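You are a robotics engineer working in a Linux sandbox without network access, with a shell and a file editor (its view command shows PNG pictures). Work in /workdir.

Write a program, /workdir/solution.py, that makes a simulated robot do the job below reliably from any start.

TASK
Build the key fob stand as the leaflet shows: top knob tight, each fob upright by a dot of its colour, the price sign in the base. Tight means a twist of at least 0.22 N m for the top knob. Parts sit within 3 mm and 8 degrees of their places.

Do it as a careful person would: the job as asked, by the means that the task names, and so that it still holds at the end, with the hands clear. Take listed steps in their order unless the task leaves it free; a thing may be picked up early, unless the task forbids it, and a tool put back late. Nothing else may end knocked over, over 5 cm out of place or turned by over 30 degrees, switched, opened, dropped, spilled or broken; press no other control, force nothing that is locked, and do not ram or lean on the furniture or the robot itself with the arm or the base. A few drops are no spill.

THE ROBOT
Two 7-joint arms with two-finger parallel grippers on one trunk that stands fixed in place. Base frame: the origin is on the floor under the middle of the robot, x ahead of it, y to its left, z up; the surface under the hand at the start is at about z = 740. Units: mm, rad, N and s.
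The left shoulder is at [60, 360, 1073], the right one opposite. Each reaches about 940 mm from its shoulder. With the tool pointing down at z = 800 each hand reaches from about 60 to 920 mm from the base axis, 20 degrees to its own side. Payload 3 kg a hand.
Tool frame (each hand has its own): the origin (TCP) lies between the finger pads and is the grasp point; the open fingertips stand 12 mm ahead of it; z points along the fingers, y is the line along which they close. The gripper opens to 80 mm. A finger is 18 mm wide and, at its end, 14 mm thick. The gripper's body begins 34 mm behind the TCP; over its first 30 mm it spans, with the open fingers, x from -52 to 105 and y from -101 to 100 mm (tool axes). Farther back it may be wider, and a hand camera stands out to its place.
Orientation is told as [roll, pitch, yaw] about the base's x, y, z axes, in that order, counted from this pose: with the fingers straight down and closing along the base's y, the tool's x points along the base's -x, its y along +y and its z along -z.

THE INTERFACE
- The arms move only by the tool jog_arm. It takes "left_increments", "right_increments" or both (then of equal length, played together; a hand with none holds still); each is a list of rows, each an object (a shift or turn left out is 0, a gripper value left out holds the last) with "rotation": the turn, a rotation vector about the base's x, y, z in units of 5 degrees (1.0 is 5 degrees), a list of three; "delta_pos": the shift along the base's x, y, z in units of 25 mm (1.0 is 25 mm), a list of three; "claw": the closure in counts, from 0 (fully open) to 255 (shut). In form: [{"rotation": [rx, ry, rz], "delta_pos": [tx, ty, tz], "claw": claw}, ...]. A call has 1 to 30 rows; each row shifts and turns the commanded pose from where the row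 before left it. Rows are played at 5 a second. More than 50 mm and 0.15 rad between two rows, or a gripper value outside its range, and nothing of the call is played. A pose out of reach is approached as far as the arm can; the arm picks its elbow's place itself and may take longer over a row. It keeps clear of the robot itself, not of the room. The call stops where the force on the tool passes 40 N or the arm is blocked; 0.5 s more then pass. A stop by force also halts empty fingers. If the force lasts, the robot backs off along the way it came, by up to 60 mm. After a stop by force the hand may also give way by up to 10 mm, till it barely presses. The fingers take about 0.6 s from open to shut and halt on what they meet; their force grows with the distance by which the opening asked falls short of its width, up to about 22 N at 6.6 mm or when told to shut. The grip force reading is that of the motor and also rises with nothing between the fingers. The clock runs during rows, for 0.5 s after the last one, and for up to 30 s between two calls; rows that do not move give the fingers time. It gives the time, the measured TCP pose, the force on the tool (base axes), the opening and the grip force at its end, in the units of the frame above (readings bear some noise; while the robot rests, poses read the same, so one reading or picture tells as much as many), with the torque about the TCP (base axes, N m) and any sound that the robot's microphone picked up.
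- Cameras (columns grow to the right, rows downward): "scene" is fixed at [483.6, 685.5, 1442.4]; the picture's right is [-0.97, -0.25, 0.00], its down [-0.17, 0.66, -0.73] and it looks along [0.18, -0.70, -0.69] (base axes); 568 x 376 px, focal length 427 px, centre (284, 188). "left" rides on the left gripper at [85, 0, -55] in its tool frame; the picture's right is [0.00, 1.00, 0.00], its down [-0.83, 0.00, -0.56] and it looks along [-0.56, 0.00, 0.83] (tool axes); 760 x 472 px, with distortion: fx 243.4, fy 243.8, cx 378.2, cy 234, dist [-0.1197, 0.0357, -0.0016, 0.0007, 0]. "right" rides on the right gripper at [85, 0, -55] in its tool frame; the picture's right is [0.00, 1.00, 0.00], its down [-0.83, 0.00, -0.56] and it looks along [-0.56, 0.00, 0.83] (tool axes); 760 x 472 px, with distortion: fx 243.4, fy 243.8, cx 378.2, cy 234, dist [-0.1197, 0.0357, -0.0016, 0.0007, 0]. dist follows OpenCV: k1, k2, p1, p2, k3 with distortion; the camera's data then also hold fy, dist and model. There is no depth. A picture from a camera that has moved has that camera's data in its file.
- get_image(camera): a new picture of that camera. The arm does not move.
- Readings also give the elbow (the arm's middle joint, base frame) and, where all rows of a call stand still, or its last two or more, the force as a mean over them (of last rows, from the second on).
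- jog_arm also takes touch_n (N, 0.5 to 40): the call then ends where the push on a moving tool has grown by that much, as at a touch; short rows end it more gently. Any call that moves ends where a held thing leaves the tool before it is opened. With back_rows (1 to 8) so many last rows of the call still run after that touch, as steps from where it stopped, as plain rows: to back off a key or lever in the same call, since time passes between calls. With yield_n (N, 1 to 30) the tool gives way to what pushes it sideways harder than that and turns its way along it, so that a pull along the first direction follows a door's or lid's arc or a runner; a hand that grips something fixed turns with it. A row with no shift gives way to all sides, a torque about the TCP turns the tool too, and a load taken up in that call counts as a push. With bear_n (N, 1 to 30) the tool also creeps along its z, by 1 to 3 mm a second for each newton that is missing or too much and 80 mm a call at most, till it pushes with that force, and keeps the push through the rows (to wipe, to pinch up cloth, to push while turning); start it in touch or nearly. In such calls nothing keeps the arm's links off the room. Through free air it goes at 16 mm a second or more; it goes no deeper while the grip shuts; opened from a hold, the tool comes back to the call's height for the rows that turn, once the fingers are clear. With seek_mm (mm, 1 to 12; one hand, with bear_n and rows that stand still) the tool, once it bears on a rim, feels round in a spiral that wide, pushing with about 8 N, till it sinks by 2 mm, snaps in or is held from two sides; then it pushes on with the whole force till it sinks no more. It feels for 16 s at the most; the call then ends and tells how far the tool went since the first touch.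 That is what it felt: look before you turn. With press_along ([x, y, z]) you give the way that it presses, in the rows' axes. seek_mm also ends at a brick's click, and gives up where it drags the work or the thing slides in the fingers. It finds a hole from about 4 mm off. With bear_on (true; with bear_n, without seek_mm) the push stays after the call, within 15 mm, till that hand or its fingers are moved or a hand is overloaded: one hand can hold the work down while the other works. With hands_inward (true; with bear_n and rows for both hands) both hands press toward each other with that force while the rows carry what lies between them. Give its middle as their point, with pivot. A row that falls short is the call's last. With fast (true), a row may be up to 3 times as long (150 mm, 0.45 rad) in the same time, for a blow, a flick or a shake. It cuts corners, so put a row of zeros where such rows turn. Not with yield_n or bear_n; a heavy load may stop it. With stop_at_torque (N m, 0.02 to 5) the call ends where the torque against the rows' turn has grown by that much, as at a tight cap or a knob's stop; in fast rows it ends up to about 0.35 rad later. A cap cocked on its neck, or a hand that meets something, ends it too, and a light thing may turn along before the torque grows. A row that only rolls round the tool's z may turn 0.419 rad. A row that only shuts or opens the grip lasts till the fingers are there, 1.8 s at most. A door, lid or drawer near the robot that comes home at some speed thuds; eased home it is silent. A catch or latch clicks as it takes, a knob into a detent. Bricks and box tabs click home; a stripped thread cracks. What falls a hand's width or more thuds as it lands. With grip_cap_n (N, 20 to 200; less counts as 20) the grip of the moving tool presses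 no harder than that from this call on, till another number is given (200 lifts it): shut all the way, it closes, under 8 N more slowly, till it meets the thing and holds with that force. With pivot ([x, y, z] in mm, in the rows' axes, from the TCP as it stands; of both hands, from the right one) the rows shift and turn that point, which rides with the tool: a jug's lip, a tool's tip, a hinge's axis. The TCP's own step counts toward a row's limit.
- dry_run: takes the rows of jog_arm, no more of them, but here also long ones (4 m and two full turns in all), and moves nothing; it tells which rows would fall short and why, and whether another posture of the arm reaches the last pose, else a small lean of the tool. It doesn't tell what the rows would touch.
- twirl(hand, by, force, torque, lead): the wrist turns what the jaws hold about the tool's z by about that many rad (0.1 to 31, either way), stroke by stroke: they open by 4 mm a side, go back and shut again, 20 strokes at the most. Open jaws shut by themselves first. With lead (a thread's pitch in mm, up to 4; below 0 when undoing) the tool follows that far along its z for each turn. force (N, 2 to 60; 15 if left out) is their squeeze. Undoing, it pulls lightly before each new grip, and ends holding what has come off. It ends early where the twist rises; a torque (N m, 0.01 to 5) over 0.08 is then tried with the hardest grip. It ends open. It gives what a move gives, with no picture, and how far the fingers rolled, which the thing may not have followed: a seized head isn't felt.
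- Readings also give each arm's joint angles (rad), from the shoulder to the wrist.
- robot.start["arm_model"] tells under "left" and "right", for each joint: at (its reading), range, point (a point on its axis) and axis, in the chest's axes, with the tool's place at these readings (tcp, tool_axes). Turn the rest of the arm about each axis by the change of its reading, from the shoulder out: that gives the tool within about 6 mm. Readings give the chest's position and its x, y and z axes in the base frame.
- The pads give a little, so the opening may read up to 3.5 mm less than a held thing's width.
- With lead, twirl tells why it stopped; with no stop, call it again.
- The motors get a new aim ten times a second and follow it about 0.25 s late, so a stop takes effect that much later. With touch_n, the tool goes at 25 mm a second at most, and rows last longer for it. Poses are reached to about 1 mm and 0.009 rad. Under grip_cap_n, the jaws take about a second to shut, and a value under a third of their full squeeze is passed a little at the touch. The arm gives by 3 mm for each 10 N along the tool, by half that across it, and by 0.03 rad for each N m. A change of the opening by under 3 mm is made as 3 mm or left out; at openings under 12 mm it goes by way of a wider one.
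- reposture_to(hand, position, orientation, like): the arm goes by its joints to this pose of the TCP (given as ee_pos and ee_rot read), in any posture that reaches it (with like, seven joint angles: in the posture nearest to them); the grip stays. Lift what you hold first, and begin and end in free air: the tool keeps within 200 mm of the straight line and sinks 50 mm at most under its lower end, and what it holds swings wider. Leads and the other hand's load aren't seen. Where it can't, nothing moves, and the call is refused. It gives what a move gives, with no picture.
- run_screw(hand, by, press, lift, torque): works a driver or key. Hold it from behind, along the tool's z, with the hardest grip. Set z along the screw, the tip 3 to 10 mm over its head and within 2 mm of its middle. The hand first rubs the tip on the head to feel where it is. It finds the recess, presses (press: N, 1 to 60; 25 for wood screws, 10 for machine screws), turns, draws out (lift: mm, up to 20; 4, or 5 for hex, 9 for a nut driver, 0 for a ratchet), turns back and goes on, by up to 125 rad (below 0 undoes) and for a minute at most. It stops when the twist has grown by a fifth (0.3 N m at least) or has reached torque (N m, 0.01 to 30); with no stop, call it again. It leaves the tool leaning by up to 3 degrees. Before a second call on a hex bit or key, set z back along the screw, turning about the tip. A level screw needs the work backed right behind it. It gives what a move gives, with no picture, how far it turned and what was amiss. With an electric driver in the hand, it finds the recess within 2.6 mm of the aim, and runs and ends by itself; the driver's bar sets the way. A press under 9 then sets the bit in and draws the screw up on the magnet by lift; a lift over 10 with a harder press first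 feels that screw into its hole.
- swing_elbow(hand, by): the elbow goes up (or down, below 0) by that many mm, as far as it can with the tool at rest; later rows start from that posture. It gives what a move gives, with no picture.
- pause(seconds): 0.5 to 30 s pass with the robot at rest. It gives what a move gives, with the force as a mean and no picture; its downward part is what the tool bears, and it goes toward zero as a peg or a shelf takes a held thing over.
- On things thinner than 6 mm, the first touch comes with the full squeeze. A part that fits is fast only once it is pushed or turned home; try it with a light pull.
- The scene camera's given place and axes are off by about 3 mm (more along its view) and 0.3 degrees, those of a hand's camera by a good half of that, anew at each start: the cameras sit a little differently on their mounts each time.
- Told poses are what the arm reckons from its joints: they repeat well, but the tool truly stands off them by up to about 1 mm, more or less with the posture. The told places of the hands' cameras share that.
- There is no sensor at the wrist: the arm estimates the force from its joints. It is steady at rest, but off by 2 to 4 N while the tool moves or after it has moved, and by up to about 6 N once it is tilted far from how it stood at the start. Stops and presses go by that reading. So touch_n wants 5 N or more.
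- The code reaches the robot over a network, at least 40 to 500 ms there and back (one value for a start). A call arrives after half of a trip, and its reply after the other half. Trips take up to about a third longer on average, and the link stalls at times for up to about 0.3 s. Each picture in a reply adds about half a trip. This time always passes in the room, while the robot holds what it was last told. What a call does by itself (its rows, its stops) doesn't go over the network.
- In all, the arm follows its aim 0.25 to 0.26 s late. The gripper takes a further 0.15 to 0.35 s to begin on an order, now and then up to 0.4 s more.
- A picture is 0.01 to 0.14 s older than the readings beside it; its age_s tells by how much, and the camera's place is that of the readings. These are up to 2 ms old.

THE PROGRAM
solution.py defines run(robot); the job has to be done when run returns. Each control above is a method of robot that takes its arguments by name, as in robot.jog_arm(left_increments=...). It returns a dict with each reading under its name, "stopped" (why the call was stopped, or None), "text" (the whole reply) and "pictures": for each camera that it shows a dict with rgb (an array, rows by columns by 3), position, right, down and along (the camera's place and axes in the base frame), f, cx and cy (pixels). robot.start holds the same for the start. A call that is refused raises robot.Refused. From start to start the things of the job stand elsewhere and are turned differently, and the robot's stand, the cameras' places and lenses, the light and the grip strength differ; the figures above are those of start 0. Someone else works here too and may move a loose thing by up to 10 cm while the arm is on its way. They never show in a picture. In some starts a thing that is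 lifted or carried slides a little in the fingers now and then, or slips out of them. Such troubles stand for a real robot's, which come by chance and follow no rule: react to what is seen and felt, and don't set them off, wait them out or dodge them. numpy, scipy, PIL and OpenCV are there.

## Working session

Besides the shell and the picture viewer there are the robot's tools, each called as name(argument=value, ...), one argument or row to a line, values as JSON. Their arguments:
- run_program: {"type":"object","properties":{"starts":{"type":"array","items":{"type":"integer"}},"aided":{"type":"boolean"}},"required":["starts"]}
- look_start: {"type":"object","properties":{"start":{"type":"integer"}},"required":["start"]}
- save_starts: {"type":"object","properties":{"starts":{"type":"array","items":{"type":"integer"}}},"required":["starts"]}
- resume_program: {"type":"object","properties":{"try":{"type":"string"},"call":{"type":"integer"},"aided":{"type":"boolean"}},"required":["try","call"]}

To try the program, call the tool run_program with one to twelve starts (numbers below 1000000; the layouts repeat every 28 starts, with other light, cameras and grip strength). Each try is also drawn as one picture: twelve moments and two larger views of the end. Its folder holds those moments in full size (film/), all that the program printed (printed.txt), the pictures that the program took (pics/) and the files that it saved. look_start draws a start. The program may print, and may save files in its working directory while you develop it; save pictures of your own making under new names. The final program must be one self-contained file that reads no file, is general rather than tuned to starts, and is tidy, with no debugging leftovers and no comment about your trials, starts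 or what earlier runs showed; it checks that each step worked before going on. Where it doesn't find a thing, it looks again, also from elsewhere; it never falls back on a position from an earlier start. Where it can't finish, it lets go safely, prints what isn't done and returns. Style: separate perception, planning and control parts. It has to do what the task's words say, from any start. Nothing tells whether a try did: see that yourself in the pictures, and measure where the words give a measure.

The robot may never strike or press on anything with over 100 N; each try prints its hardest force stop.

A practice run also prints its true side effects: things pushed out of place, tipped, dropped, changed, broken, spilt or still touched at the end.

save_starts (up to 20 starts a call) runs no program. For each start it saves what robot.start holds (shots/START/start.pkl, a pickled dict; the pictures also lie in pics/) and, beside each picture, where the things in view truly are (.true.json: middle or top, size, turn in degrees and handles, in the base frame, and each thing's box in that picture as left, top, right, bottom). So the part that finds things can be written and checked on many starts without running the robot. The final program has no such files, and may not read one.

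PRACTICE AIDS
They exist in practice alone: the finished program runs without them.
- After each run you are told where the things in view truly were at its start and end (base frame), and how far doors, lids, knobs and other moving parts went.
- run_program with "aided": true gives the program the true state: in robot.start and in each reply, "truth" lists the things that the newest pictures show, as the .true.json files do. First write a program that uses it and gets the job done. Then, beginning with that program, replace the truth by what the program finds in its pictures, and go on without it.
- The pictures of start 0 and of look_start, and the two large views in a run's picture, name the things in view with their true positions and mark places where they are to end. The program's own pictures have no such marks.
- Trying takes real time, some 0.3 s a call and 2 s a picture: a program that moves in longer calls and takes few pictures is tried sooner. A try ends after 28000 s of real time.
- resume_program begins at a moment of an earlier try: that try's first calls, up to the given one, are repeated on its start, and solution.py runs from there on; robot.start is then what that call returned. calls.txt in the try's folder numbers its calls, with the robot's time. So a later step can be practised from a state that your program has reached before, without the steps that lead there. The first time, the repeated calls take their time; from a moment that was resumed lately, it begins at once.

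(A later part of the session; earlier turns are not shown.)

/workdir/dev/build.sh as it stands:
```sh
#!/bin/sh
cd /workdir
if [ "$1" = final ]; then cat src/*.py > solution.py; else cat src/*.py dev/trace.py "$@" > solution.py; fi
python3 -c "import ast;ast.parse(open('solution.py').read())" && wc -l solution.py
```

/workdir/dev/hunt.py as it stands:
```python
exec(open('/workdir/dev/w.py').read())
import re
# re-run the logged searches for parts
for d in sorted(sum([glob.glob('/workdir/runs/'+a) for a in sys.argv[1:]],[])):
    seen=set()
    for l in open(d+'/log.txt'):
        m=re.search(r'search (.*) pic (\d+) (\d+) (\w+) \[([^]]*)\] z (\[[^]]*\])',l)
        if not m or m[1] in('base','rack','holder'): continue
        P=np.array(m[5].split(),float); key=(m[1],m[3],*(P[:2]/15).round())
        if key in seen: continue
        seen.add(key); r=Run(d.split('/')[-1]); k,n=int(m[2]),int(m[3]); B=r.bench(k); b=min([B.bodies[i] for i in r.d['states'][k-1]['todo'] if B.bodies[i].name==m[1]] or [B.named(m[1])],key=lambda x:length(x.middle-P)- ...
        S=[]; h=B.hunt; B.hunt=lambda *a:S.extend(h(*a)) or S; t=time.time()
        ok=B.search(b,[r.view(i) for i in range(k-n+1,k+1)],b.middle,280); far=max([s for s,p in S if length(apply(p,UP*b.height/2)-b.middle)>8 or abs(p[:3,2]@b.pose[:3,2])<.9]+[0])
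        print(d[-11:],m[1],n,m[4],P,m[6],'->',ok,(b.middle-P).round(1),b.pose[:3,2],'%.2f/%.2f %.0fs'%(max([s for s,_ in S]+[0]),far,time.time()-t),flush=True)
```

resume_program(
  try="041_start101",
  call=51,
)

```text
start 101: the program ran to its end; ended at 249 s after 75 calls; force stops 0; side effects: none; picture: runs/042_start101/film.png
truly, at the start (base frame, mm): stand base middle [737.0, 7.0, 847.0], turned 109.0 degrees; short sleeve middle [548.0, -36.0, 750.0], turned 165.0 degrees; long sleeve middle [570.0, 108.0, 767.0], turned -160.0 degrees; orange sleeve middle [616.0, 268.0, 762.0], turned -90.0 degrees; large tier middle [773.0, 289.0, 755.0], turned -23.0 degrees; small tier middle [837.0, -181.0, 755.0], turned 97.0 degrees; red key fob middle [565.0, -188.0, 778.0], turned -87.0 degrees; blue key fob middle [568.0, -250.0, 778.0], turned -87.0 degrees; red key fob middle [605.0, -186.0, 778.0], turned -87.0 degrees; blue key fob middle [608.0, -248.0, 778.0], turned -87.0 degrees; red key fob middle [645.0, -184.0, 778.0], turned -87.0 degrees; blue key fob middle [648.0, -246.0, 778.0], turned -87.0 degrees; red key fob middle [685.0, -182.0, 778.0], turned -87.0 degrees; blue key fob middle [688.0, -243.0, 778.0], turned -87.0 degrees; green key fob middle [571.0, -312.0, 778.0], turned -87.0 degrees; green key fob middle [611.0, -310.0, 778.0], turned -87.0 degrees
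truly, at the end (base frame, mm): stand base middle [722.0, -6.0, 847.0], turned 110.0 degrees; long sleeve middle [570.0, 108.0, 767.0], turned -160.0 degrees; orange sleeve middle [616.0, 268.0, 762.0], turned -90.0 degrees; large tier middle [694.0, -16.0, 799.0], turned 19.0 degrees; small tier middle [837.0, -181.0, 755.0], turned 97.0 degrees; red key fob middle [565.0, -188.0, 778.0], turned -87.0 degrees; blue key fob middle [568.0, -250.0, 778.0], turned -87.0 degrees; red key fob middle [605.0, -186.0, 778.0], turned -87.0 degrees; blue key fob middle [608.0, -248.0, 778.0], turned -87.0 degrees; red key fob middle [645.0, -184.0, 778.0], turned -87.0 degrees; blue key fob middle [648.0, -246.0, 778.0], turned -87.0 degrees; red key fob middle [685.0, -182.0, 778.0], turned -87.0 degrees; blue key fob middle [688.0, -243.0, 778.0], turned -87.0 degrees; green key fob middle [571.0, -312.0, 778.0], turned -87.0 degrees; green key fob middle [611.0, -310.0, 778.0], turned -87.0 degrees; green key fob middle [651.0, -308.0, 778.0], turned -87.0 degrees
[73] practice step done
[75] Not done: long sleeve not in place, small tier not in place, orange sleeve not in place, knob not in place, re
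calls 75 pics 14 sim 248.8 real 228 heard [70]
```

```bash
cd /workdir && ls runs | grep -E '^0(2[89]|3|4)' | tr '\n' ' '; timeout 570 python3 dev/hunt.py '031_*' '032_*' '033_*' '039_*' '040_*' '041_start9*' '041_start100' 2>&1 | cut -c1-170
```

```text
028_start59 028_start63 028_start65 028_start67 028_start68 028_start69 028_start70 028_start72 028_start73 028_start76 028_start78 028_start79 029_start70 030_start70 031_start80 031_start81 031_start82 031_start83 031_start84 031_start85 031_start86 031_start87 031_start88 031_start89 031_start90 031_start91 032_start89 033_start82 034_start82 035_start82 036_start82 037_start82 038_start82 039_start82 040_start82 041_start100 041_start101 041_start102 041_start103 041_start92 041_start93 041_start94 041_start95 041_start96 041_start97 041_start98 041_start99 042_start101 031_start80 short sleeve 2 True [703.8 343.5 750. ] [0.0, 0.0, 1.0] -> True [0. 0. 0.] [0. 0. 1.] 0.79/0.06 1s
031_start81 green fob 2 True [715.7 -73.5 750.9] [-0.13, 0.99, -0.03] -> True [-0.4 -0.1  0.6] [-0.13  0.99 -0.01] 0.89/0.72 1s
031_start81 green fob 3 True [715.4 -73.1 750.8] [-0.12, 0.99, -0.0] -> True [-0.1 -0.1  0.2] [-0.13  0.99  0.01] 0.79/0.69 2s
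031_start82 small tier 2 True [ 898.4 -264.5  755. ] [-0.0, 0.0, -1.0] -> True [0. 0. 0.] [-0.  0. -1.] 0.88/0.47 3s
031_start82 small tier 3 True [ 898.2 -265.1  755. ] [-0.0, 0.0, -1.0] -> True [ 0. -0.  0.] [-0.  0. -1.] 0.78/0.43 5s
031_start84 orange sleeve 2 True [681.6 285.4 762. ] [-0.0, 0.0, 1.0] -> True [0. 0. 0.] [-0.  0.  1.] 0.56/0.00 1s
031_start86 green fob 2 True [521.1  50.2 774. ] [-0.0, 0.0, 1.0] -> True [0. 0. 0.] [-0.  0.  1.] 0.93/0.00 1s
031_start87 orange sleeve 2 True [548.1 163.4 762. ] [-0.0, -0.0, 1.0] -> True [ 0. -0.  0.] [-0. -0.  1.] 0.53/0.00 1s
031_start89 large tier 2 True [969.  172.2 755. ] [0.0, 0.0, 1.0] -> True [ 0. -0.  0.] [0. 0. 1.] 0.78/0.24 4s
031_start90 knob 2 True [553.2 469.4 752. ] [-0.0, -0.0, 1.0] -> True [-0. -0.  0.] [-0. -0.  1.] 0.84/0.42 2s
031_start90 orange sleeve 2 True [555.8  71.6 762. ] [-0.0, -0.0, 1.0] -> True [-0. -0.  0.] [-0. -0.  1.] 0.60/0.00 1s
031_start91 orange sleeve 2 True [484.1 340.2 762. ] [-0.0, -0.0, 1.0] -> True [ 0. -0.  0.] [-0. -0.  1.] 0.54/0.00 1s
032_start89 large tier 2 True [857.1 192.2 755. ] [0.0, 0.0, 1.0] -> True [-0.  0.  0.] [0. 0. 1.] 0.79/0.27 11s
033_start82 small tier 2 True [ 898.3 -265.   755. ] [-0.0, -0.0, -1.0] -> True [ 0. -0.  0.] [-0. -0. -1.] 0.88/0.47 2s
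033_start82 small tier 3 True [ 898.2 -265.2  755. ] [-0.0, 0.0, -1.0] -> True [0. 0. 0.] [-0.  0. -1.] 0.81/0.43 4s
033_start82 small tier 2 True [ 846.7 -325.7  755. ] [-0.0, -0.0, -1.0] -> True [ 0. -0.  0.] [-0. -0. -1.] 0.93/0.49 2s
033_start82 small tier 3 True [ 846.7 -325.9  755. ] [-0.0, 0.0, -1.0] -> True [-0.1 -0.   0. ] [-0.  0. -1.] 0.86/0.44 4s
033_start82 small tier 2 True [ 856.  -316.9  755. ] [-0.0, -0.0, -1.0] -> True [0. 0. 0.] [-0. -0. -1.] 0.89/0.47 3s
033_start82 small tier 3 True [ 855.8 -317.2  755. ] [-0.0, 0.0, -1.0] -> True [0. 0. 0.] [-0.  0. -1.] 0.83/0.44 4s
033_start82 small tier 2 True [ 858.3 -305.5  755. ] [-0.0, 0.0, -1.0] -> True [-0. -0.  0.] [-0.  0. -1.] 0.92/0.48 3s
033_start82 small tier 3 True [ 858.5 -305.6  755. ] [-0.0, 0.0, -1.0] -> True [-0.1 -0.   0. ] [-0.  0. -1.] 0.83/0.43 4s
033_start82 small tier 2 True [ 865.6 -294.5  755. ] [-0.0, -0.0, -1.0] -> True [-0. -0.  0.] [-0. -0. -1.] 0.90/0.47 3s
033_start82 small tier 3 True [ 865.4 -294.7  755. ] [-0.0, 0.0, -1.0] -> True [0. 0. 0.] [-0.  0. -1.] 0.85/0.45 4s
039_start82 small tier 2 True [ 846.9 -325.7  755. ] [-0.0, -0.0, -1.0] -> True [-0.  0.  0.] [-0. -0. -1.] 0.92/0.48 3s
039_start82 small tier 3 True [ 846.6 -325.9  755. ] [-0.0, 0.0, -1.0] -> True [ 0. -0.  0.] [-0.  0. -1.] 0.86/0.44 4s
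039_start82 small tier 2 True [ 845.9 -344.6  755. ] [0.0, 0.0, 1.0] -> True [ 0. -0.  0.] [0. 0. 1.] 0.81/0.06 3s
040_start82 small tier 2 True [ 846.8 -325.7  755. ] [-0.0, -0.0, -1.0] -> True [0. 0. 0.] [-0. -0. -1.] 0.92/0.49 3s
040_start82 small tier 3 True [ 846.5 -325.9  755. ] [-0.0, 0.0, -1.0] -> True [-0.  0.  0.] [-0.  0. -1.] 0.88/0.46 4s
040_start82 small tier 2 True [ 793.7 -281.3  755. ] [-0.0, -0.0, -1.0] -> True [-0. -0.  0.] [-0. -0. -1.] 0.91/0.48 3s
040_start82 small tier 3 True [ 793.4 -281.5  755. ] [-0.0, -0.0, -1.0] -> True [-0.  0.  0.] [-0. -0. -1.] 0.84/0.43 4s
040_start82 small tier 2 True [ 804.5 -294.2  755. ] [0.0, 0.0, 1.0] -> True [-0. -0.  0.] [0. 0. 1.] 0.81/0.06 2s
41_start100 small tier 2 True [892.9  31.5 755. ] [0.0, -0.0, 1.0] -> True [-0. -0.  0.] [ 0. -0.  1.] 0.77/0.00 3s
41_start100 small tier 2 True [849.3  46.9 755. ] [0.0, -0.0, 1.0] -> True [ 0. -0.  0.] [ 0. -0.  1.] 0.77/0.22 2s
041_start92 small tier 2 True [ 893.6 -203.   755. ] [0.0, 0.0, 1.0] -> True [0. 0. 0.] [0. 0. 1.] 0.72/0.06 2s
041_start92 blue fob 2 True [ 572.5 -142.6  750.7] [-0.47, 0.87, -0.17] -> True [ 0.4 -0.1  0.9] [-0.45  0.86 -0.24] 0.91/0.73 1s
041_start92 blue fob 3 True [ 573.  -142.4  750.9] [-0.45, 0.86, -0.24] -> True [-0.1  0.  -0.2] [-0.45  0.86 -0.24] 0.85/0.59 2s
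041_start95 long sleeve 2 True [592.4 250.5 767. ] [-0.0, -0.0, 1.0] -> True [0. 0. 0.] [-0. -0.  1.] 0.72/0.06 2s
```

```bash
cd /workdir && head -3 runs/039_start82/calls.txt; wc -l runs/039_start82/calls.txt runs/033_start82/calls.txt runs/031_start82/calls.txt; tail -2 runs/039_start82/printed.txt | cut -c1-100; tail -1 runs/033_start82/printed.txt| cut -c1-100; head -3 runs/031_start82/printed.txt; grep -n "exec(" runs/033_start82/solution.py | cut -c1-200; grep "search" runs/031_start82/log.txt | head -3 | cut -c1-150
```

```text
1 3.5 s jog_arm
2 5.9 s jog_arm
3 9.8 s jog_arm
  238 runs/039_start82/calls.txt
  284 runs/033_start82/calls.txt
  329 runs/031_start82/calls.txt
  851 total
[73] Not done: orange sleeve not in place, knob not in place, red fob not in place, red fob not in p
calls 73 pics 18 sim 518.1 real 159 heard []
calls 168 pics 35 sim 612.7 real 514 heard []
[109] small tier has slipped from the fingers.
[125] Trying again, as no arm can take the small tier to its place.
[140] Trying again, as no arm can take the small tier to its place.
2413:    exec('job.note_lost(b.named("small tier"))', globals() | dict(job=job, b=b))
 116   253   search small tier pic 24 2 True [ 898.4 -264.5  755. ] z [-0.0, 0.0, -1.0] xz -0.00 None
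 125   271   search small tier pic 27 3 True [ 898.2 -265.1  755. ] z [-0.0, 0.0, -1.0] xz -0.00 None
 131   289   search small tier pic 29 2 True [ 898.5 -264.9  755. ] z [-0.0, -0.0, -1.0] xz -0.00 None
```

```bash
cd /workdir && python3 dev/mkresume.py 031_start82 24 "job.note_lost(b.named('small tier'))" "b.named('small tier') in job.seated or _S['n']>250"
```

```text
2458 solution.py
```

resume_program(
  try="031_start82",
  call=116,
)

```text
start 82: the program ran to its end; ended at 478 s after 104 calls; force stops 0; side effects: none; picture: runs/043_start82/film.png
truly, at the start (base frame, mm): stand base middle [783.0, -149.0, 847.0], turned -107.0 degrees; short sleeve middle [625.0, -117.0, 750.0], turned 84.0 degrees; long sleeve middle [612.0, -207.0, 767.0], turned 72.0 degrees; orange sleeve middle [716.0, 71.0, 762.0], turned 57.0 degrees; large tier middle [882.0, 98.0, 755.0], turned 75.0 degrees; small tier middle [806.0, -350.0, 755.0], turned -80.0 degrees; red key fob middle [586.0, -316.0, 778.0], turned -103.0 degrees; blue key fob middle [572.0, -376.0, 778.0], turned -103.0 degrees; red key fob middle [625.0, -325.0, 778.0], turned -103.0 degrees; blue key fob middle [612.0, -385.0, 778.0], turned -103.0 degrees; red key fob middle [664.0, -333.0, 778.0], turned -103.0 degrees; blue key fob middle [651.0, -394.0, 778.0], turned -103.0 degrees; red key fob middle [703.0, -342.0, 778.0], turned -103.0 degrees; blue key fob middle [690.0, -403.0, 778.0], turned -103.0 degrees; green key fob middle [559.0, -437.0, 778.0], turned -103.0 degrees; green key fob middle [598.0, -446.0, 778.0], turned -103.0 degrees
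truly, at the end (base frame, mm): stand base middle [712.0, -68.0, 847.0], turned -107.0 degrees; short sleeve middle [741.0, -77.0, 774.0], turned 83.0 degrees; long sleeve middle [741.0, -77.0, 841.0], turned 76.0 degrees; orange sleeve middle [716.0, 71.0, 762.0], turned 57.0 degrees; large tier middle [740.0, -77.0, 799.0], turned 73.0 degrees; small tier middle [740.0, -77.0, 883.0], turned -107.0 degrees; red key fob middle [586.0, -316.0, 778.0], turned -103.0 degrees; blue key fob middle [572.0, -376.0, 778.0], turned -103.0 degrees; red key fob middle [625.0, -325.0, 778.0], turned -103.0 degrees; blue key fob middle [612.0, -385.0, 778.0], turned -103.0 degrees; red key fob middle [664.0, -333.0, 778.0], turned -103.0 degrees; blue key fob middle [651.0, -394.0, 778.0], turned -103.0 degrees; red key fob middle [703.0, -342.0, 778.0], turned -103.0 degrees; blue key fob middle [690.0, -403.0, 778.0], turned -103.0 degrees; green key fob middle [559.0, -437.0, 778.0], turned -103.0 degrees; green key fob middle [598.0, -446.0, 778.0], turned -103.0 degrees
[102] practice step done
[104] Not done: orange sleeve not in place, knob not in place, red fob not in place, red fob not in place, red fob n
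calls 104 pics 22 sim 477.9 real 398 heard []
```

```bash
cd /workdir && dev/build.sh && rm -rf src_044 && cp -r src src_044 && awk 'length>120' src/*.py; python3 -m pyflakes solution.py 2>/dev/null | head; df -h /workdir | tail -1
```

```text
2427 solution.py
/dev/vda        252G  5.1G   77G   7% /
```

run_program(
  starts=[104,105,106,107,108,109,110,111,112,113,114,115],
)

```text
start 104: the program ran to its end; ended at 1067 s after 465 calls; force stops 0; side effects: none; picture: runs/044_start104/film.png
truly, at the start (base frame, mm): stand base middle [700.0, 8.0, 847.0], turned -84.0 degrees; short sleeve middle [633.0, -124.0, 750.0], turned 98.0 degrees; long sleeve middle [730.0, -127.0, 767.0], turned 153.0 degrees; orange sleeve middle [643.0, 173.0, 762.0], turned -126.0 degrees; large tier middle [810.0, 239.0, 755.0], turned 178.0 degrees; small tier middle [843.0, -168.0, 755.0], turned 77.0 degrees; red key fob middle [605.0, -199.0, 778.0], turned -87.0 degrees; blue key fob middle [608.0, -261.0, 778.0], turned -87.0 degrees; red key fob middle [645.0, -197.0, 778.0], turned -87.0 degrees; blue key fob middle [647.0, -259.0, 778.0], turned -87.0 degrees; red key fob middle [685.0, -195.0, 778.0], turned -87.0 degrees; blue key fob middle [687.0, -257.0, 778.0], turned -87.0 degrees; red key fob middle [725.0, -193.0, 778.0], turned -87.0 degrees; blue key fob middle [727.0, -255.0, 778.0], turned -87.0 degrees; green key fob middle [610.0, -323.0, 778.0], turned -87.0 degrees; green key fob middle [650.0, -321.0, 778.0], turned -87.0 degrees
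truly, at the end (base frame, mm): stand base middle [684.0, 8.0, 847.0], turned -100.0 degrees; long sleeve middle [713.0, 3.0, 841.0], turned 139.0 degrees; orange sleeve middle [713.0, 3.0, 920.0], turned -137.0 degrees; large tier middle [713.0, 3.0, 799.0], turned 170.0 degrees; small tier middle [713.0, 3.0, 883.0], turned 79.0 degrees; red key fob middle [727.0, 78.0, 822.0], turned 170.0 degrees; blue key fob middle [757.0, -60.0, 822.0], turned 35.0 degrees; red key fob middle [639.0, 17.0, 822.0], turned -101.0 degrees; blue key fob middle [776.0, 46.0, 822.0], turned -55.0 degrees; red key fob middle [700.0, -72.0, 822.0], turned 169.0 degrees; blue key fob middle [650.0, -40.0, 822.0], turned 125.0 degrees; red key fob middle [788.0, -10.0, 822.0], turned -101.0 degrees; blue key fob middle [670.0, 66.0, 822.0], turned 34.0 degrees; green key fob middle [674.0, 11.0, 906.0], turned -100.0 degrees; green key fob middle [720.0, 43.0, 906.0], turned -11.0 degrees; green key fob middle [753.0, -5.0, 906.0], turned -101.0 degrees
[465] The key fob stand is built.
calls 465 pics 75 sim 1067.0 real 1262 heard [36, 58]

start 105: the program ran to its end; ended at 1139 s after 515 calls; force stops 0; side effects: none; picture: runs/044_start105/film.png
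truly, at the start (base frame, mm): stand base middle [791.0, -99.0, 847.0], turned -96.0 degrees; short sleeve middle [639.0, -4.0, 750.0], turned 144.0 degrees; long sleeve middle [724.0, 86.0, 767.0], turned 41.0 degrees; orange sleeve middle [879.0, 16.0, 762.0], turned 51.0 degrees; large tier middle [909.0, 209.0, 755.0], turned -31.0 degrees; small tier middle [865.0, -258.0, 755.0], turned -100.0 degrees; red key fob middle [629.0, -256.0, 778.0], turned -96.0 degrees; blue key fob middle [623.0, -317.0, 778.0], turned -96.0 degrees; red key fob middle [669.0, -260.0, 778.0], turned -96.0 degrees; blue key fob middle [662.0, -321.0, 778.0], turned -96.0 degrees; red key fob middle [709.0, -264.0, 778.0], turned -96.0 degrees; blue key fob middle [702.0, -326.0, 778.0], turned -96.0 degrees; red key fob middle [748.0, -268.0, 778.0], turned -96.0 degrees; blue key fob middle [742.0, -330.0, 778.0], turned -96.0 degrees; green key fob middle [616.0, -379.0, 778.0], turned -96.0 degrees; green key fob middle [656.0, -383.0, 778.0], turned -96.0 degrees
truly, at the end (base frame, mm): stand base middle [706.0, -12.0, 847.0], turned -114.0 degrees; long sleeve middle [734.0, -24.0, 841.0], turned 31.0 degrees; orange sleeve middle [733.0, -24.0, 920.0], turned 88.0 degrees; large tier middle [734.0, -24.0, 799.0], turned -24.0 degrees; small tier middle [733.0, -24.0, 883.0], turned -114.0 degrees; red key fob middle [765.0, 45.0, 822.0], turned 156.0 degrees; blue key fob middle [761.0, -95.0, 822.0], turned 21.0 degrees; red key fob middle [702.0, -93.0, 822.0], turned 156.0 degrees; blue key fob middle [662.0, -51.0, 822.0], turned 111.0 degrees; red key fob middle [665.0, 7.0, 822.0], turned 66.0 degrees; blue key fob middle [707.0, 47.0, 822.0], turned 21.0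 degrees; red key fob middle [803.0, -56.0, 822.0], turned -114.0 degrees; blue key fob middle [805.0, 2.0, 822.0], turned -69.0 degrees; green key fob middle [749.0, 12.0, 906.0], turned 156.0 degrees; green key fob middle [770.0, -41.0, 906.0], turned -114.0 degrees; green key fob middle [696.0, -8.0, 906.0], turned 66.0 degrees
[28] short sleeve is not where it was.
[515] The key fob stand is built.
calls 515 pics 84 sim 1138.7 real 1475 heard [50, 90]

start 106: the program ran to its end; ended at 1021 s after 437 calls; force stops 0; side effects: none; picture: runs/044_start106/film.png
truly, at the start (base frame, mm): stand base middle [669.0, 203.0, 847.0], turned -77.0 degrees; short sleeve middle [571.0, 296.0, 750.0], turned -155.0 degrees; long sleeve middle [532.0, 117.0, 767.0], turned -107.0 degrees; orange sleeve middle [821.0, 214.0, 762.0], turned -22.0 degrees; large tier middle [625.0, 486.0, 755.0], turned -65.0 degrees; small tier middle [792.0, 80.0, 755.0], turned 101.0 degrees; red key fob middle [568.0, 2.0, 778.0], turned -77.0 degrees; blue key fob middle [583.0, -59.0, 778.0], turned -77.0 degrees; red key fob middle [607.0, 11.0, 778.0], turned -77.0 degrees; blue key fob middle [621.0, -50.0, 778.0], turned -77.0 degrees; red key fob middle [646.0, 20.0, 778.0], turned -77.0 degrees; blue key fob middle [660.0, -40.0, 778.0], turned -77.0 degrees; red key fob middle [685.0, 29.0, 778.0], turned -77.0 degrees; blue key fob middle [699.0, -31.0, 778.0], turned -77.0 degrees; green key fob middle [597.0, -119.0, 778.0], turned -77.0 degrees; green key fob middle [636.0, -110.0, 778.0], turned -77.0 degrees
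truly, at the end (base frame, mm): stand base middle [557.0, 284.0, 847.0], turned -77.0 degrees; long sleeve middle [586.0, 291.0, 841.0], turned -102.0 degrees; orange sleeve middle [586.0, 291.0, 920.0], turned -23.0 degrees; large tier middle [586.0, 291.0, 799.0], turned -77.0 degrees; small tier middle [586.0, 291.0, 883.0], turned 103.0 degrees; red key fob middle [569.0, 365.0, 822.0], turned -166.0 degrees; blue key fob middle [626.0, 356.0, 822.0], turned 148.0 degrees; red key fob middle [660.0, 308.0, 822.0], turned -77.0 degrees; blue key fob middle [650.0, 251.0, 822.0], turned -122.0 degrees; red key fob middle [603.0, 217.0, 822.0], turned -167.0 degrees; blue key fob middle [546.0, 226.0, 822.0], turned 148.0 degrees; red key fob middle [512.0, 274.0, 822.0], turned -77.0 degrees; blue key fob middle [521.0, 331.0, 822.0], turned -122.0 degrees; green key fob middle [577.0, 330.0, 906.0], turned -167.0 degrees; green key fob middle [625.0, 300.0, 906.0], turned 103.0 degrees; green key fob middle [596.0, 252.0, 906.0], turned -167.0 degrees
[437] The key fob stand is built.
calls 437 pics 71 sim 1020.7 real 1207 heard [37, 56]

start 107: the program ran to its end; ended at 1259 s after 532 calls; force stops 0; side effects: none; picture: runs/044_start107/film.png
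truly, at the start (base frame, mm): stand base middle [660.0, 15.0, 847.0], turned -111.0 degrees; short sleeve middle [631.0, 306.0, 750.0], turned 103.0 degrees; long sleeve middle [513.0, 163.0, 767.0], turned -58.0 degrees; orange sleeve middle [625.0, 214.0, 762.0], turned 21.0 degrees; large tier middle [817.0, 232.0, 755.0], turned 8.0 degrees; small tier middle [756.0, -256.0, 755.0], turned 163.0 degrees; red key fob middle [487.0, -81.0, 778.0], turned -105.0 degrees; blue key fob middle [472.0, -141.0, 778.0], turned -105.0 degrees; red key fob middle [526.0, -91.0, 778.0], turned -105.0 degrees; blue key fob middle [510.0, -151.0, 778.0], turned -105.0 degrees; red key fob middle [565.0, -101.0, 778.0], turned -105.0 degrees; blue key fob middle [549.0, -161.0, 778.0], turned -105.0 degrees; red key fob middle [603.0, -112.0, 778.0], turned -105.0 degrees; blue key fob middle [588.0, -171.0, 778.0], turned -105.0 degrees; green key fob middle [456.0, -201.0, 778.0], turned -105.0 degrees; green key fob middle [494.0, -211.0, 778.0], turned -105.0 degrees
truly, at the end (base frame, mm): stand base middle [680.0, 49.0, 847.0], turned 25.0 degrees; long sleeve middle [668.0, 76.0, 841.0], turned 68.0 degrees; orange sleeve middle [668.0, 76.0, 920.0], turned 150.0 degrees; large tier middle [668.0, 77.0, 799.0], turned 115.0 degrees; small tier middle [668.0, 76.0, 883.0], turned -65.0 degrees; red key fob middle [599.0, 44.0, 822.0], turned -65.0 degrees; blue key fob middle [642.0, 5.0, 822.0], turned -20.0 degrees; red key fob middle [736.0, 109.0, 822.0], turned -65.0 degrees; blue key fob middle [596.0, 102.0, 822.0], turned 70.0 degrees; red key fob middle [700.0, 8.0, 822.0], turned 25.0 degrees; blue key fob middle [739.0, 50.0, 822.0], turned -110.0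 degrees; red key fob middle [635.0, 145.0, 822.0], turned 25.0 degrees; blue key fob middle [693.0, 148.0, 822.0], turned 160.0 degrees; green key fob middle [684.0, 40.0, 906.0], turned 25.0 degrees; green key fob middle [704.0, 94.0, 906.0], turned 115.0 degrees; green key fob middle [650.0, 112.0, 906.0], turned 25.0 degrees
[27] short sleeve is not where it was.
[88] long sleeve has slipped from the fingers.
[281] red fob has slipped from the fingers.
[532] The key fob stand is built.
calls 532 pics 86 sim 1258.8 real 1441 heard [52, 72]

start 108: the program ran to its end; ended at 836 s after 560 calls; force stops 0; side effects: none; picture: runs/044_start108/film.png
truly, at the start (base frame, mm): stand base middle [776.0, 188.0, 847.0], turned -87.0 degrees; short sleeve middle [625.0, 301.0, 750.0], turned -37.0 degrees; long sleeve middle [828.0, 301.0, 767.0], turned -92.0 degrees; orange sleeve middle [612.0, 229.0, 762.0], turned 55.0 degrees; large tier middle [791.0, 462.0, 755.0], turned -62.0 degrees; small tier middle [875.0, 33.0, 755.0], turned -76.0 degrees; red key fob middle [651.0, 6.0, 778.0], turned -86.0 degrees; blue key fob middle [655.0, -56.0, 778.0], turned -86.0 degrees; red key fob middle [691.0, 8.0, 778.0], turned -86.0 degrees; blue key fob middle [695.0, -54.0, 778.0], turned -86.0 degrees; red key fob middle [731.0, 11.0, 778.0], turned -86.0 degrees; blue key fob middle [735.0, -51.0, 778.0], turned -86.0 degrees; red key fob middle [771.0, 14.0, 778.0], turned -86.0 degrees; blue key fob middle [775.0, -48.0, 778.0], turned -86.0 degrees; green key fob middle [659.0, -118.0, 778.0], turned -86.0 degrees; green key fob middle [699.0, -115.0, 778.0], turned -86.0 degrees
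truly, at the end (base frame, mm): stand base middle [716.0, 241.0, 847.0], turned 175.0 degrees; long sleeve middle [713.0, 211.0, 841.0], turned -174.0 degrees; orange sleeve middle [713.0, 212.0, 920.0], turned -42.0 degrees; large tier middle [714.0, 212.0, 799.0], turned 175.0 degrees; small tier middle [713.0, 211.0, 883.0], turned -96.0 degrees; red key fob middle [789.0, 204.0, 822.0], turned 85.0 degrees; blue key fob middle [654.0, 163.0, 822.0], turned -50.0 degrees; red key fob middle [720.0, 287.0, 822.0], turned 175.0 degrees; blue key fob middle [665.0, 270.0, 822.0], turned -141.0 degrees; red key fob middle [637.0, 218.0, 822.0], turned -95.0 degrees; blue key fob middle [735.0, -51.0, 778.0], turned -86.0 degrees; red key fob middle [707.0, 135.0, 822.0], turned -6.0 degrees; blue key fob middle [775.0, -48.0, 778.0], turned -86.0 degrees; green key fob middle [659.0, -118.0, 778.0], turned -86.0 degrees; green key fob middle [699.0, -115.0, 778.0], turned -86.0 degrees; green key fob middle [739.0, -113.0, 778.0], turned -86.0 degrees
[304] left arm has not got to its aim (out of reach).
[320] left arm finds no way up.
[336] left arm finds no way up.
[352] left arm finds no way up.
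[368] left arm finds no way up.
[384] left arm finds no way up.
[400] left arm finds no way up.
[416] left arm finds no way up.
[432] left arm finds no way up.
[448] left arm finds no way up.
[464] left arm finds no way up.
[480] left arm finds no way up.
[496] left arm finds no way up.
[512] left arm finds no way up.
[528] left arm finds no way up.
[528] Stopped, as the work does not get on.
[544] On the way out, the left arm finds no way up.
[560] On the way out, the left arm finds no way up.
[560] Not done: blue fob not in place, blue fob not in place, blue fob not in place, green fob not in place, green f
calls 560 pics 51 sim 759.7 real 973 heard [37, 57]

start 109: the program ran to its end; ended at 1131 s after 482 calls; force stops 0; side effects: none; picture: runs/044_start109/film.png
truly, at the start (base frame, mm): stand base middle [712.0, 231.0, 847.0], turned -85.0 degrees; short sleeve middle [591.0, 75.0, 750.0], turned 131.0 degrees; long sleeve middle [481.0, 492.0, 767.0], turned -134.0 degrees; orange sleeve middle [543.0, 253.0, 762.0], turned -167.0 degrees; large tier middle [765.0, 480.0, 755.0], turned 76.0 degrees; small tier middle [793.0, 11.0, 755.0], turned -46.0 degrees; red key fob middle [561.0, -50.0, 778.0], turned -83.0 degrees; blue key fob middle [569.0, -112.0, 778.0], turned -83.0 degrees; red key fob middle [601.0, -45.0, 778.0], turned -83.0 degrees; blue key fob middle [608.0, -107.0, 778.0], turned -83.0 degrees; red key fob middle [640.0, -40.0, 778.0], turned -83.0 degrees; blue key fob middle [648.0, -102.0, 778.0], turned -83.0 degrees; red key fob middle [680.0, -35.0, 778.0], turned -83.0 degrees; blue key fob middle [688.0, -97.0, 778.0], turned -83.0 degrees; green key fob middle [577.0, -173.0, 778.0], turned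 -83.0 degrees; green key fob middle [616.0, -168.0, 778.0], turned -83.0 degrees
truly, at the end (base frame, mm): stand base middle [641.0, 139.0, 847.0], turned 35.0 degrees; long sleeve middle [624.0, 164.0, 841.0], turned -11.0 degrees; orange sleeve middle [625.0, 164.0, 920.0], turned -43.0 degrees; large tier middle [624.0, 163.0, 799.0], turned -146.0 degrees; small tier middle [624.0, 163.0, 883.0], turned 34.0 degrees; red key fob middle [562.0, 120.0, 822.0], turned -56.0 degrees; blue key fob middle [610.0, 89.0, 822.0], turned -11.0 degrees; red key fob middle [666.0, 101.0, 822.0], turned -145.0 degrees; blue key fob middle [638.0, 238.0, 822.0], turned -11.0 degrees; red key fob middle [580.0, 226.0, 822.0], turned 34.0 degrees; blue key fob middle [699.0, 149.0, 822.0], turned -101.0 degrees; red key fob middle [686.0, 206.0, 822.0], turned 125.0 degrees; blue key fob middle [549.0, 178.0, 822.0], turned -101.0 degrees; green key fob middle [591.0, 141.0, 906.0], turned -56.0 degrees; green key fob middle [658.0, 186.0, 906.0], turned 124.0 degrees; green key fob middle [647.0, 130.0, 906.0], turned 34.0 degrees
[122] knob is not where it was.
[482] The key fob stand is built.
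calls 482 pics 76 sim 1131.3 real 1352 heard [37, 58]

start 110: the program ran to its end; ended at 1248 s after 503 calls; force stops 0; side effects: none; picture: runs/044_start110/film.png
truly, at the start (base frame, mm): stand base middle [783.0, -149.0, 847.0], turned -107.0 degrees; short sleeve middle [625.0, -117.0, 750.0], turned 84.0 degrees; long sleeve middle [612.0, -207.0, 767.0], turned 72.0 degrees; orange sleeve middle [716.0, 71.0, 762.0], turned 57.0 degrees; large tier middle [882.0, 98.0, 755.0], turned 75.0 degrees; small tier middle [806.0, -350.0, 755.0], turned -80.0 degrees; red key fob middle [586.0, -316.0, 778.0], turned -103.0 degrees; blue key fob middle [572.0, -376.0, 778.0], turned -103.0 degrees; red key fob middle [625.0, -325.0, 778.0], turned -103.0 degrees; blue key fob middle [612.0, -385.0, 778.0], turned -103.0 degrees; red key fob middle [664.0, -333.0, 778.0], turned -103.0 degrees; blue key fob middle [651.0, -394.0, 778.0], turned -103.0 degrees; red key fob middle [703.0, -342.0, 778.0], turned -103.0 degrees; blue key fob middle [690.0, -403.0, 778.0], turned -103.0 degrees; green key fob middle [559.0, -437.0, 778.0], turned -103.0 degrees; green key fob middle [598.0, -446.0, 778.0], turned -103.0 degrees
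truly, at the end (base frame, mm): stand base middle [716.0, -47.0, 847.0], turned -139.0 degrees; long sleeve middle [735.0, -70.0, 841.0], turned 37.0 degrees; orange sleeve middle [736.0, -70.0, 920.0], turned 38.0 degrees; large tier middle [735.0, -70.0, 799.0], turned 40.0 degrees; small tier middle [735.0, -70.0, 883.0], turned -139.0 degrees; red key fob middle [677.0, -120.0, 822.0], turned -50.0 degrees; blue key fob middle [811.0, -76.0, 822.0], turned 85.0 degrees; red key fob middle [686.0, -12.0, 822.0], turned 40.0 degrees; blue key fob middle [729.0, -145.0, 822.0], turned 176.0 degrees; red key fob middle [793.0, -20.0, 822.0], turned -50.0 degrees; blue key fob middle [659.0, -64.0, 822.0], turned 85.0 degrees; red key fob middle [785.0, -127.0, 822.0], turned -139.0 degrees; blue key fob middle [742.0, 6.0, 822.0], turned -5.0 degrees; green key fob middle [705.0, -97.0, 906.0], turned -49.0 degrees; green key fob middle [710.0, -40.0, 906.0], turned 41.0 degrees; green key fob middle [766.0, -45.0, 906.0], turned -49.0 degrees
[27] short sleeve is not where it was.
[470] holder is not where it was.
[503] The key fob stand is built.
calls 503 pics 83 sim 1247.6 real 1493 heard [51, 91]

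start 111: the program ran to its end; ended at 1098 s after 471 calls; force stops 0; side effects: none; picture: runs/044_start111/film.png
truly, at the start (base frame, mm): stand base middle [690.0, -60.0, 847.0], turned -82.0 degrees; short sleeve middle [598.0, 263.0, 750.0], turned 107.0 degrees; long sleeve middle [581.0, -181.0, 767.0], turned -87.0 degrees; orange sleeve middle [604.0, 133.0, 762.0], turned 128.0 degrees; large tier middle [802.0, 217.0, 755.0], turned -67.0 degrees; small tier middle [759.0, -264.0, 755.0], turned -113.0 degrees; red key fob middle [526.0, -236.0, 778.0], turned -101.0 degrees; blue key fob middle [515.0, -297.0, 778.0], turned -101.0 degrees; red key fob middle [566.0, -244.0, 778.0], turned -101.0 degrees; blue key fob middle [554.0, -305.0, 778.0], turned -101.0 degrees; red key fob middle [605.0, -251.0, 778.0], turned -101.0 degrees; blue key fob middle [594.0, -312.0, 778.0], turned -101.0 degrees; red key fob middle [644.0, -258.0, 778.0], turned -101.0 degrees; blue key fob middle [633.0, -319.0, 778.0], turned -101.0 degrees; green key fob middle [504.0, -358.0, 778.0], turned -101.0 degrees; green key fob middle [543.0, -365.0, 778.0], turned -101.0 degrees
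truly, at the end (base frame, mm): stand base middle [695.0, -45.0, 847.0], turned -116.0 degrees; long sleeve middle [722.0, -59.0, 841.0], turned -113.0 degrees; orange sleeve middle [722.0, -59.0, 920.0], turned 86.0 degrees; large tier middle [722.0, -59.0, 799.0], turned -117.0 degrees; small tier middle [722.0, -58.0, 883.0], turned -117.0 degrees; red key fob middle [756.0, 9.0, 822.0], turned 153.0 degrees; blue key fob middle [746.0, -131.0, 822.0], turned 18.0 degrees; red key fob middle [654.0, -25.0, 822.0], turned -117.0 degrees; blue key fob middle [795.0, -34.0, 822.0], turned -72.0 degrees; red key fob middle [689.0, -127.0, 822.0], turned 153.0 degrees; blue key fob middle [650.0, -83.0, 822.0], turned 108.0 degrees; red key fob middle [790.0, -93.0, 822.0], turned -117.0 degrees; blue key fob middle [698.0, 14.0, 822.0], turned 18.0 degrees; green key fob middle [758.0, -77.0, 906.0], turned 63.0 degrees; green key fob middle [686.0, -41.0, 906.0], turned 63.0 degrees; green key fob middle [740.0, -23.0, 906.0], turned -27.0 degrees
[469] On the way out, the robot refuses reposture_to (it found no way there; nothing moved).
[470] The key fob stand is built.
calls 470 pics 75 sim 1098.3 real 1322 heard [39, 60]

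start 112: the program ran to its end; ended at 1045 s after 469 calls; force stops 0; side effects: none; picture: runs/044_start112/film.png
truly, at the start (base frame, mm): stand base middle [710.0, -51.0, 847.0], turned -104.0 degrees; short sleeve middle [552.0, -41.0, 750.0], turned -76.0 degrees; long sleeve middle [588.0, 246.0, 767.0], turned -62.0 degrees; orange sleeve middle [688.0, 357.0, 762.0], turned -148.0 degrees; large tier middle [770.0, 176.0, 755.0], turned -16.0 degrees; small tier middle [770.0, -241.0, 755.0], turned -121.0 degrees; red key fob middle [528.0, -184.0, 778.0], turned -104.0 degrees; blue key fob middle [514.0, -245.0, 778.0], turned -104.0 degrees; red key fob middle [567.0, -194.0, 778.0], turned -104.0 degrees; blue key fob middle [552.0, -254.0, 778.0], turned -104.0 degrees; red key fob middle [606.0, -203.0, 778.0], turned -104.0 degrees; blue key fob middle [591.0, -264.0, 778.0], turned -104.0 degrees; red key fob middle [645.0, -213.0, 778.0], turned -104.0 degrees; blue key fob middle [630.0, -273.0, 778.0], turned -104.0 degrees; green key fob middle [499.0, -305.0, 778.0], turned -104.0 degrees; green key fob middle [538.0, -314.0, 778.0], turned -104.0 degrees
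truly, at the end (base frame, mm): stand base middle [708.0, -30.0, 847.0], turned -105.0 degrees; long sleeve middle [736.0, -38.0, 841.0], turned -61.0 degrees; orange sleeve middle [736.0, -38.0, 920.0], turned 180.0 degrees; large tier middle [737.0, -38.0, 799.0], turned -15.0 degrees; small tier middle [736.0, -38.0, 883.0], turned -105.0 degrees; red key fob middle [757.0, 35.0, 822.0], turned 165.0 degrees; blue key fob middle [775.0, -104.0, 822.0], turned 30.0 degrees; red key fob middle [663.0, -18.0, 822.0], turned -105.0 degrees; blue key fob middle [671.0, -76.0, 822.0], turned -60.0 degrees; red key fob middle [717.0, -111.0, 822.0], turned 165.0 degrees; blue key fob middle [803.0, -1.0, 822.0], turned -60.0 degrees; red key fob middle [810.0, -58.0, 822.0], turned -105.0 degrees; blue key fob middle [699.0, 28.0, 822.0], turned 30.0 degrees; green key fob middle [775.0, -49.0, 906.0], turned 75.0 degrees; green key fob middle [747.0, 0.0, 906.0], turned 165.0 degrees; green key fob middle [698.0, -28.0, 906.0], turned 74.0 degrees
[469] The key fob stand is built.
calls 469 pics 75 sim 1044.6 real 1286 heard [37, 64]

start 113: the program ran to its end; ended at 1041 s after 464 calls; force stops 0; side effects: none; picture: runs/044_start113/film.png
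truly, at the start (base frame, mm): stand base middle [718.0, 57.0, 847.0], turned -85.0 degrees; short sleeve middle [518.0, 119.0, 750.0], turned -52.0 degrees; long sleeve middle [507.0, 262.0, 767.0], turned -116.0 degrees; orange sleeve middle [574.0, 364.0, 762.0], turned 0.0 degrees; large tier middle [734.0, 283.0, 755.0], turned 105.0 degrees; small tier middle [776.0, -113.0, 755.0], turned -68.0 degrees; red key fob middle [564.0, -150.0, 778.0], turned -82.0 degrees; blue key fob middle [573.0, -212.0, 778.0], turned -82.0 degrees; red key fob middle [604.0, -145.0, 778.0], turned -82.0 degrees; blue key fob middle [612.0, -206.0, 778.0], turned -82.0 degrees; red key fob middle [643.0, -139.0, 778.0], turned -82.0 degrees; blue key fob middle [652.0, -200.0, 778.0], turned -82.0 degrees; red key fob middle [683.0, -133.0, 778.0], turned -82.0 degrees; blue key fob middle [692.0, -195.0, 778.0], turned -82.0 degrees; green key fob middle [581.0, -273.0, 778.0], turned -82.0 degrees; green key fob middle [621.0, -267.0, 778.0], turned -82.0 degrees
truly, at the end (base frame, mm): stand base middle [660.0, 31.0, 847.0], turned 5.0 degrees; long sleeve middle [657.0, 61.0, 841.0], turned -21.0 degrees; orange sleeve middle [657.0, 61.0, 920.0], turned 94.0 degrees; large tier middle [657.0, 61.0, 799.0], turned -175.0 degrees; small tier middle [658.0, 61.0, 883.0], turned 5.0 degrees; red key fob middle [581.0, 55.0, 822.0], turned -86.0 degrees; blue key fob middle [608.0, 3.0, 822.0], turned -40.0 degrees; red key fob middle [733.0, 67.0, 822.0], turned -86.0 degrees; blue key fob middle [715.0, 11.0, 822.0], turned -130.0 degrees; red key fob middle [663.0, -15.0, 822.0], turned -175.0 degrees; blue key fob middle [706.0, 119.0, 822.0], turned 140.0 degrees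; red key fob middle [651.0, 136.0, 822.0], turned 5.0 degrees; blue key fob middle [600.0, 110.0, 822.0], turned 50.0 degrees; green key fob middle [697.0, 64.0, 906.0], turned 95.0 degrees; green key fob middle [654.0, 100.0, 906.0], turned 5.0 degrees; green key fob middle [661.0, 21.0, 906.0], turned -175.0 degrees
[464] The key fob stand is built.
calls 464 pics 73 sim 1040.8 real 1246 heard [37, 57]

start 114: the program ran to its end; ended at 1259 s after 571 calls; force stops 0; side effects: none; picture: runs/044_start114/film.png
truly, at the start (base frame, mm): stand base middle [709.0, 96.0, 847.0], turned -101.0 degrees; short sleeve middle [623.0, 316.0, 750.0], turned -36.0 degrees; long sleeve middle [665.0, 433.0, 767.0], turned -40.0 degrees; orange sleeve middle [536.0, 102.0, 762.0], turned 149.0 degrees; large tier middle [846.0, 415.0, 755.0], turned -121.0 degrees; small tier middle [786.0, -87.0, 755.0], turned -89.0 degrees; red key fob middle [558.0, -79.0, 778.0], turned -94.0 degrees; blue key fob middle [553.0, -141.0, 778.0], turned -94.0 degrees; red key fob middle [598.0, -82.0, 778.0], turned -94.0 degrees; blue key fob middle [593.0, -144.0, 778.0], turned -94.0 degrees; red key fob middle [638.0, -85.0, 778.0], turned -94.0 degrees; blue key fob middle [633.0, -147.0, 778.0], turned -94.0 degrees; red key fob middle [678.0, -89.0, 778.0], turned -94.0 degrees; blue key fob middle [673.0, -150.0, 778.0], turned -94.0 degrees; green key fob middle [548.0, -203.0, 778.0], turned -94.0 degrees; green key fob middle [588.0, -206.0, 778.0], turned -94.0 degrees
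truly, at the end (base frame, mm): stand base middle [655.0, 106.0, 847.0], turned 32.0 degrees; long sleeve middle [639.0, 131.0, 841.0], turned 95.0 degrees; orange sleeve middle [639.0, 132.0, 920.0], turned -73.0 degrees; large tier middle [639.0, 131.0, 799.0], turned 32.0 degrees; small tier middle [639.0, 132.0, 883.0], turned 32.0 degrees; red key fob middle [574.0, 91.0, 822.0], turned -58.0 degrees; blue key fob middle [621.0, 57.0, 822.0], turned -13.0 degrees; red key fob middle [679.0, 67.0, 822.0], turned -148.0 degrees; blue key fob middle [655.0, 205.0, 822.0], turned -13.0 degrees; red key fob middle [703.0, 172.0, 822.0], turned -58.0 degrees; blue key fob middle [713.0, 115.0, 822.0], turned -103.0 degrees; red key fob middle [598.0, 196.0, 822.0], turned 32.0 degrees; blue key fob middle [565.0, 148.0, 822.0], turned 77.0 degrees; green key fob middle [673.0, 152.0, 906.0], turned 122.0 degrees; green key fob middle [660.0, 98.0, 906.0], turned 32.0 degrees; green key fob middle [605.0, 111.0, 906.0], turned -59.0 degrees
[190] red fob has slipped from the fingers.
[393] green fob has slipped from the fingers.
[571] The key fob stand is built.
calls 571 pics 90 sim 1259.4 real 1489 heard [37, 57]

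start 115: the program ran to its end; ended at 1239 s after 592 calls; force stops 0; side effects: none; picture: runs/044_start115/film.png
truly, at the start (base frame, mm): stand base middle [674.0, -112.0, 847.0], turned -93.0 degrees; short sleeve middle [698.0, 306.0, 750.0], turned 176.0 degrees; long sleeve middle [508.0, -76.0, 767.0], turned -50.0 degrees; orange sleeve middle [548.0, 163.0, 762.0], turned -111.0 degrees; large tier middle [696.0, 99.0, 755.0], turned -19.0 degrees; small tier middle [776.0, -295.0, 755.0], turned -94.0 degrees; red key fob middle [530.0, -263.0, 778.0], turned -94.0 degrees; blue key fob middle [525.0, -325.0, 778.0], turned -94.0 degrees; red key fob middle [570.0, -266.0, 778.0], turned -94.0 degrees; blue key fob middle [565.0, -328.0, 778.0], turned -94.0 degrees; red key fob middle [609.0, -269.0, 778.0], turned -94.0 degrees; blue key fob middle [605.0, -331.0, 778.0], turned -94.0 degrees; red key fob middle [649.0, -272.0, 778.0], turned -94.0 degrees; blue key fob middle [645.0, -334.0, 778.0], turned -94.0 degrees; green key fob middle [520.0, -387.0, 778.0], turned -94.0 degrees; green key fob middle [560.0, -390.0, 778.0], turned -94.0 degrees
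truly, at the end (base frame, mm): stand base middle [710.0, -102.0, 847.0], turned 26.0 degrees; long sleeve middle [697.0, -75.0, 841.0], turned 71.0 degrees; orange sleeve middle [697.0, -74.0, 920.0], turned 9.0 degrees; large tier middle [697.0, -75.0, 799.0], turned 117.0 degrees; small tier middle [697.0, -75.0, 883.0], turned 24.0 degrees; red key fob middle [629.0, -109.0, 822.0], turned -63.0 degrees; blue key fob middle [769.0, -99.0, 822.0], turned 71.0 degrees; red key fob middle [731.0, -143.0, 822.0], turned 27.0 degrees; blue key fob middle [720.0, -3.0, 822.0], turned -18.0 degrees; red key fob middle [662.0, -7.0, 822.0], turned -153.0 degrees; blue key fob middle [673.0, -147.0, 822.0], turned 162.0 degrees; red key fob middle [765.0, -40.0, 822.0], turned -63.0 degrees; blue key fob middle [625.0, -51.0, 822.0], turned 71.0 degrees; green key fob middle [680.0, -39.0, 906.0], turned 24.0 degrees; green key fob middle [661.0, -92.0, 906.0], turned 114.0 degrees; green key fob middle [734.0, -58.0, 906.0], turned -66.0 degrees
[222] red fob has slipped from the fingers.
[465] green fob has slipped from the fingers.
[592] The key fob stand is built.
calls 592 pics 90 sim 1238.7 real 1464 heard [40, 64]
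```

```bash
cd /workdir && cat dev/lg; dev/lg 044_start108 283 308 | cut -c1-330
```

```text
#!/bin/sh
# lg RUN FROM TO [all]
f=$(ls -d /workdir/runs/*$1 | tail -1)/log.txt
awk -v a=${2:-0} -v b=${3:-99999} '($1>=a && $1<=b && $1~/^[0-9]/)' $f | { if [ -z "$4" ]; then awk '!/ jog | pic [0-9]+ (l|r)|> reach_for|> carry_out|> confirm|better_spot.*None/ || /stopped|thud|click|crack/'; else cat; fi; } | sed -E 's/ +/ /g; s/\[ /[/g; s/ \]/]/g; s/-0\. /0 /g; s/stopped in row/STOP/; s/the force on the tool changed by as much as was asked.*/touch/; s/\((left|right) hand\)://; s/.touch_n.: /t/; s/.'"'"'position[^}]*.//' | { if [ "$4" = q ]; then cat; else sed -E 's/ q \[[^]]*\]//'; fi; } | cut -d" " -f2,4- | cut -c1-${W:-170}
285 rep l 0 [389.5 540.9 1079.8] [0.2 0. -0.2] F [-1.3 -1.6 0.5] Tz -0.03 w 42.0 
287 = choose -> T(left blue fob c11.2 pick[695.6 -54.4 783.4 0. -26.8 3.4] place[665.9 270.2 826.6 0. -27. -50.6] drop0)
290 fit refine rack pic 50 [714.9 -51.7 737.9 0.3 0.4 3.7] d [-0.48 1.53 -2.51 0.25 0.17 0.29] sup 0.83 pres 0.92
290 fit refine blue fob pic 50 [695.1 -52.8 741.8 0.3 0.4 3.2] d [0.16 0.2 -0.23 0. 0. -0.5] sup 0.78 pres 0.84
292 = feel [695.1 -52.8 780.8 0. -27. 3.2] -> 0.34
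297 fit refine base pic 51 [712.8 211.4 738.3 -0.4 0.2 -95.6] d [-0.93 0.34 -1.43 0.47 0.06 -0.03] sup 0.79 pres 0.98
297 fit refine large tier pic 51 [713.2 211. 782.2 -0.3 0. -95.8] d [0.06 -0.38 -0.08 -0.1 0.03 -0.11] sup 0.79 pres 0.92
297 fit grip_seen blue fob pic 51 [663.8 269.4 813.7 0.5 -0.4 -50.3] d [-0.24 0.2 1.04 0.03 0.08 0.01] sup 0.87 pres 
297 fit grip_seen blue fob pic 51 [663.9 269.3 813.7 0.5 0.4 -50.3] d [-0.28 0.19 1.01 0.03 -0.64 0.02] sup 0.84 pres 
300 jog l 10 {t6.0} [665.2 270.4 825.1] [0.2 -27. -51.] F [-0.7 -1.1 0.6] Tz -0.30 w 27.0 STOP 10  touch
302 jog l 2 {t6.0} [665.1 269.7 825.] [-0.3 -27.4 -50.8] F [-0.9 -0.4 -0.2] Tz -0.38 w 27.0 STOP 2  touch
302 = feel [664.9 270.1 821.7 -0.1 -27.3 -50.8] -> 3.33
304 PRINT Trying again, as the left arm has not got to its aim (out of reach).
305 dry 11 left hand would fall short: row 1, 2, 3, 4, 5, 6, 7, 8, 9, 10, 11 (row 1: joint 5, 6 at its end (1 is at the shoulder); short by 11.0 mm and 0.017 rad; another
306 dry 11 left hand would fall short: row 1, 2 (row 1: joint 5, 6 at its end (1 is at the shoulder); short by 23.0 mm and 0.0 rad; another posture of the arm reaches the
307 dry 11 left hand would fall short: row 1, 2, 9 (row 1: joint 5, 6 at its end (1 is at the shoulder); short by 11.0 mm and 0.017 rad; another posture of the arm reache
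308 dry 12 left hand would fall short: row 1, 2, 3 (row 1: joint 5, 6 at its end (1 is at the shoulder); short by 37.0 mm and 0.0 rad; another posture of the arm reaches 
```

```bash
cd /workdir && dev/lg 044_start111 464 471 | cut -c1-260; dev/lg 044_start110 468 480 | cut -c1-220
```

```text
464 jog r 2 {t6.0} [617.3 -6.5 784.9] [-0.4 -27.2 -26.2] F [-0.8 0.5 1.3] Tz -0.15 w 49.3 STOP 2  touch
464 = feel [617. -6.6 781.5 -0.4 -27.3 -26.2] -> 3.41
467 fit sits sign pic 75 [617.1 -6.8 751.9 -0.1 -0.6 -27.] d [-0.26 0.06 0.38 -0.36 -0.47 -0.48] sup 0.85 pres 1.00
467 > finish
469 REFUSED reposture_to it found no way there; nothing moved
469 PRINT On the way out, the robot refuses reposture_to (it found no way there; nothing moved).
470 rep r 0 [389.9 -539.7 1080.5] [0. -0.1 0.] F [1.3 3.5 -0.5] Tz -0.15 w 64.3 
470 PRINT The key fob stand is built.
470 fit refine holder pic 78 [773.2 -473.9 739.1 0. 0. 166.5] d [1.92 -0.95 -0.88 -0.01 0. -0.39] sup 0.35 pres 0.70
470 PRINT Trying again, as the holder is not where it was.
470 > find holder
477 search holder pic 80 2 True [769.8 -482. 747.] z [-0.0, 0.0, 1.0] xz -0.00 None
479 = choose -> T(right sign c4.6 pick[769.8 -482. 778. 0 -18. -13.2] place[658.4 19.7 784.9 0. -18. -49.3] drop0)
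```

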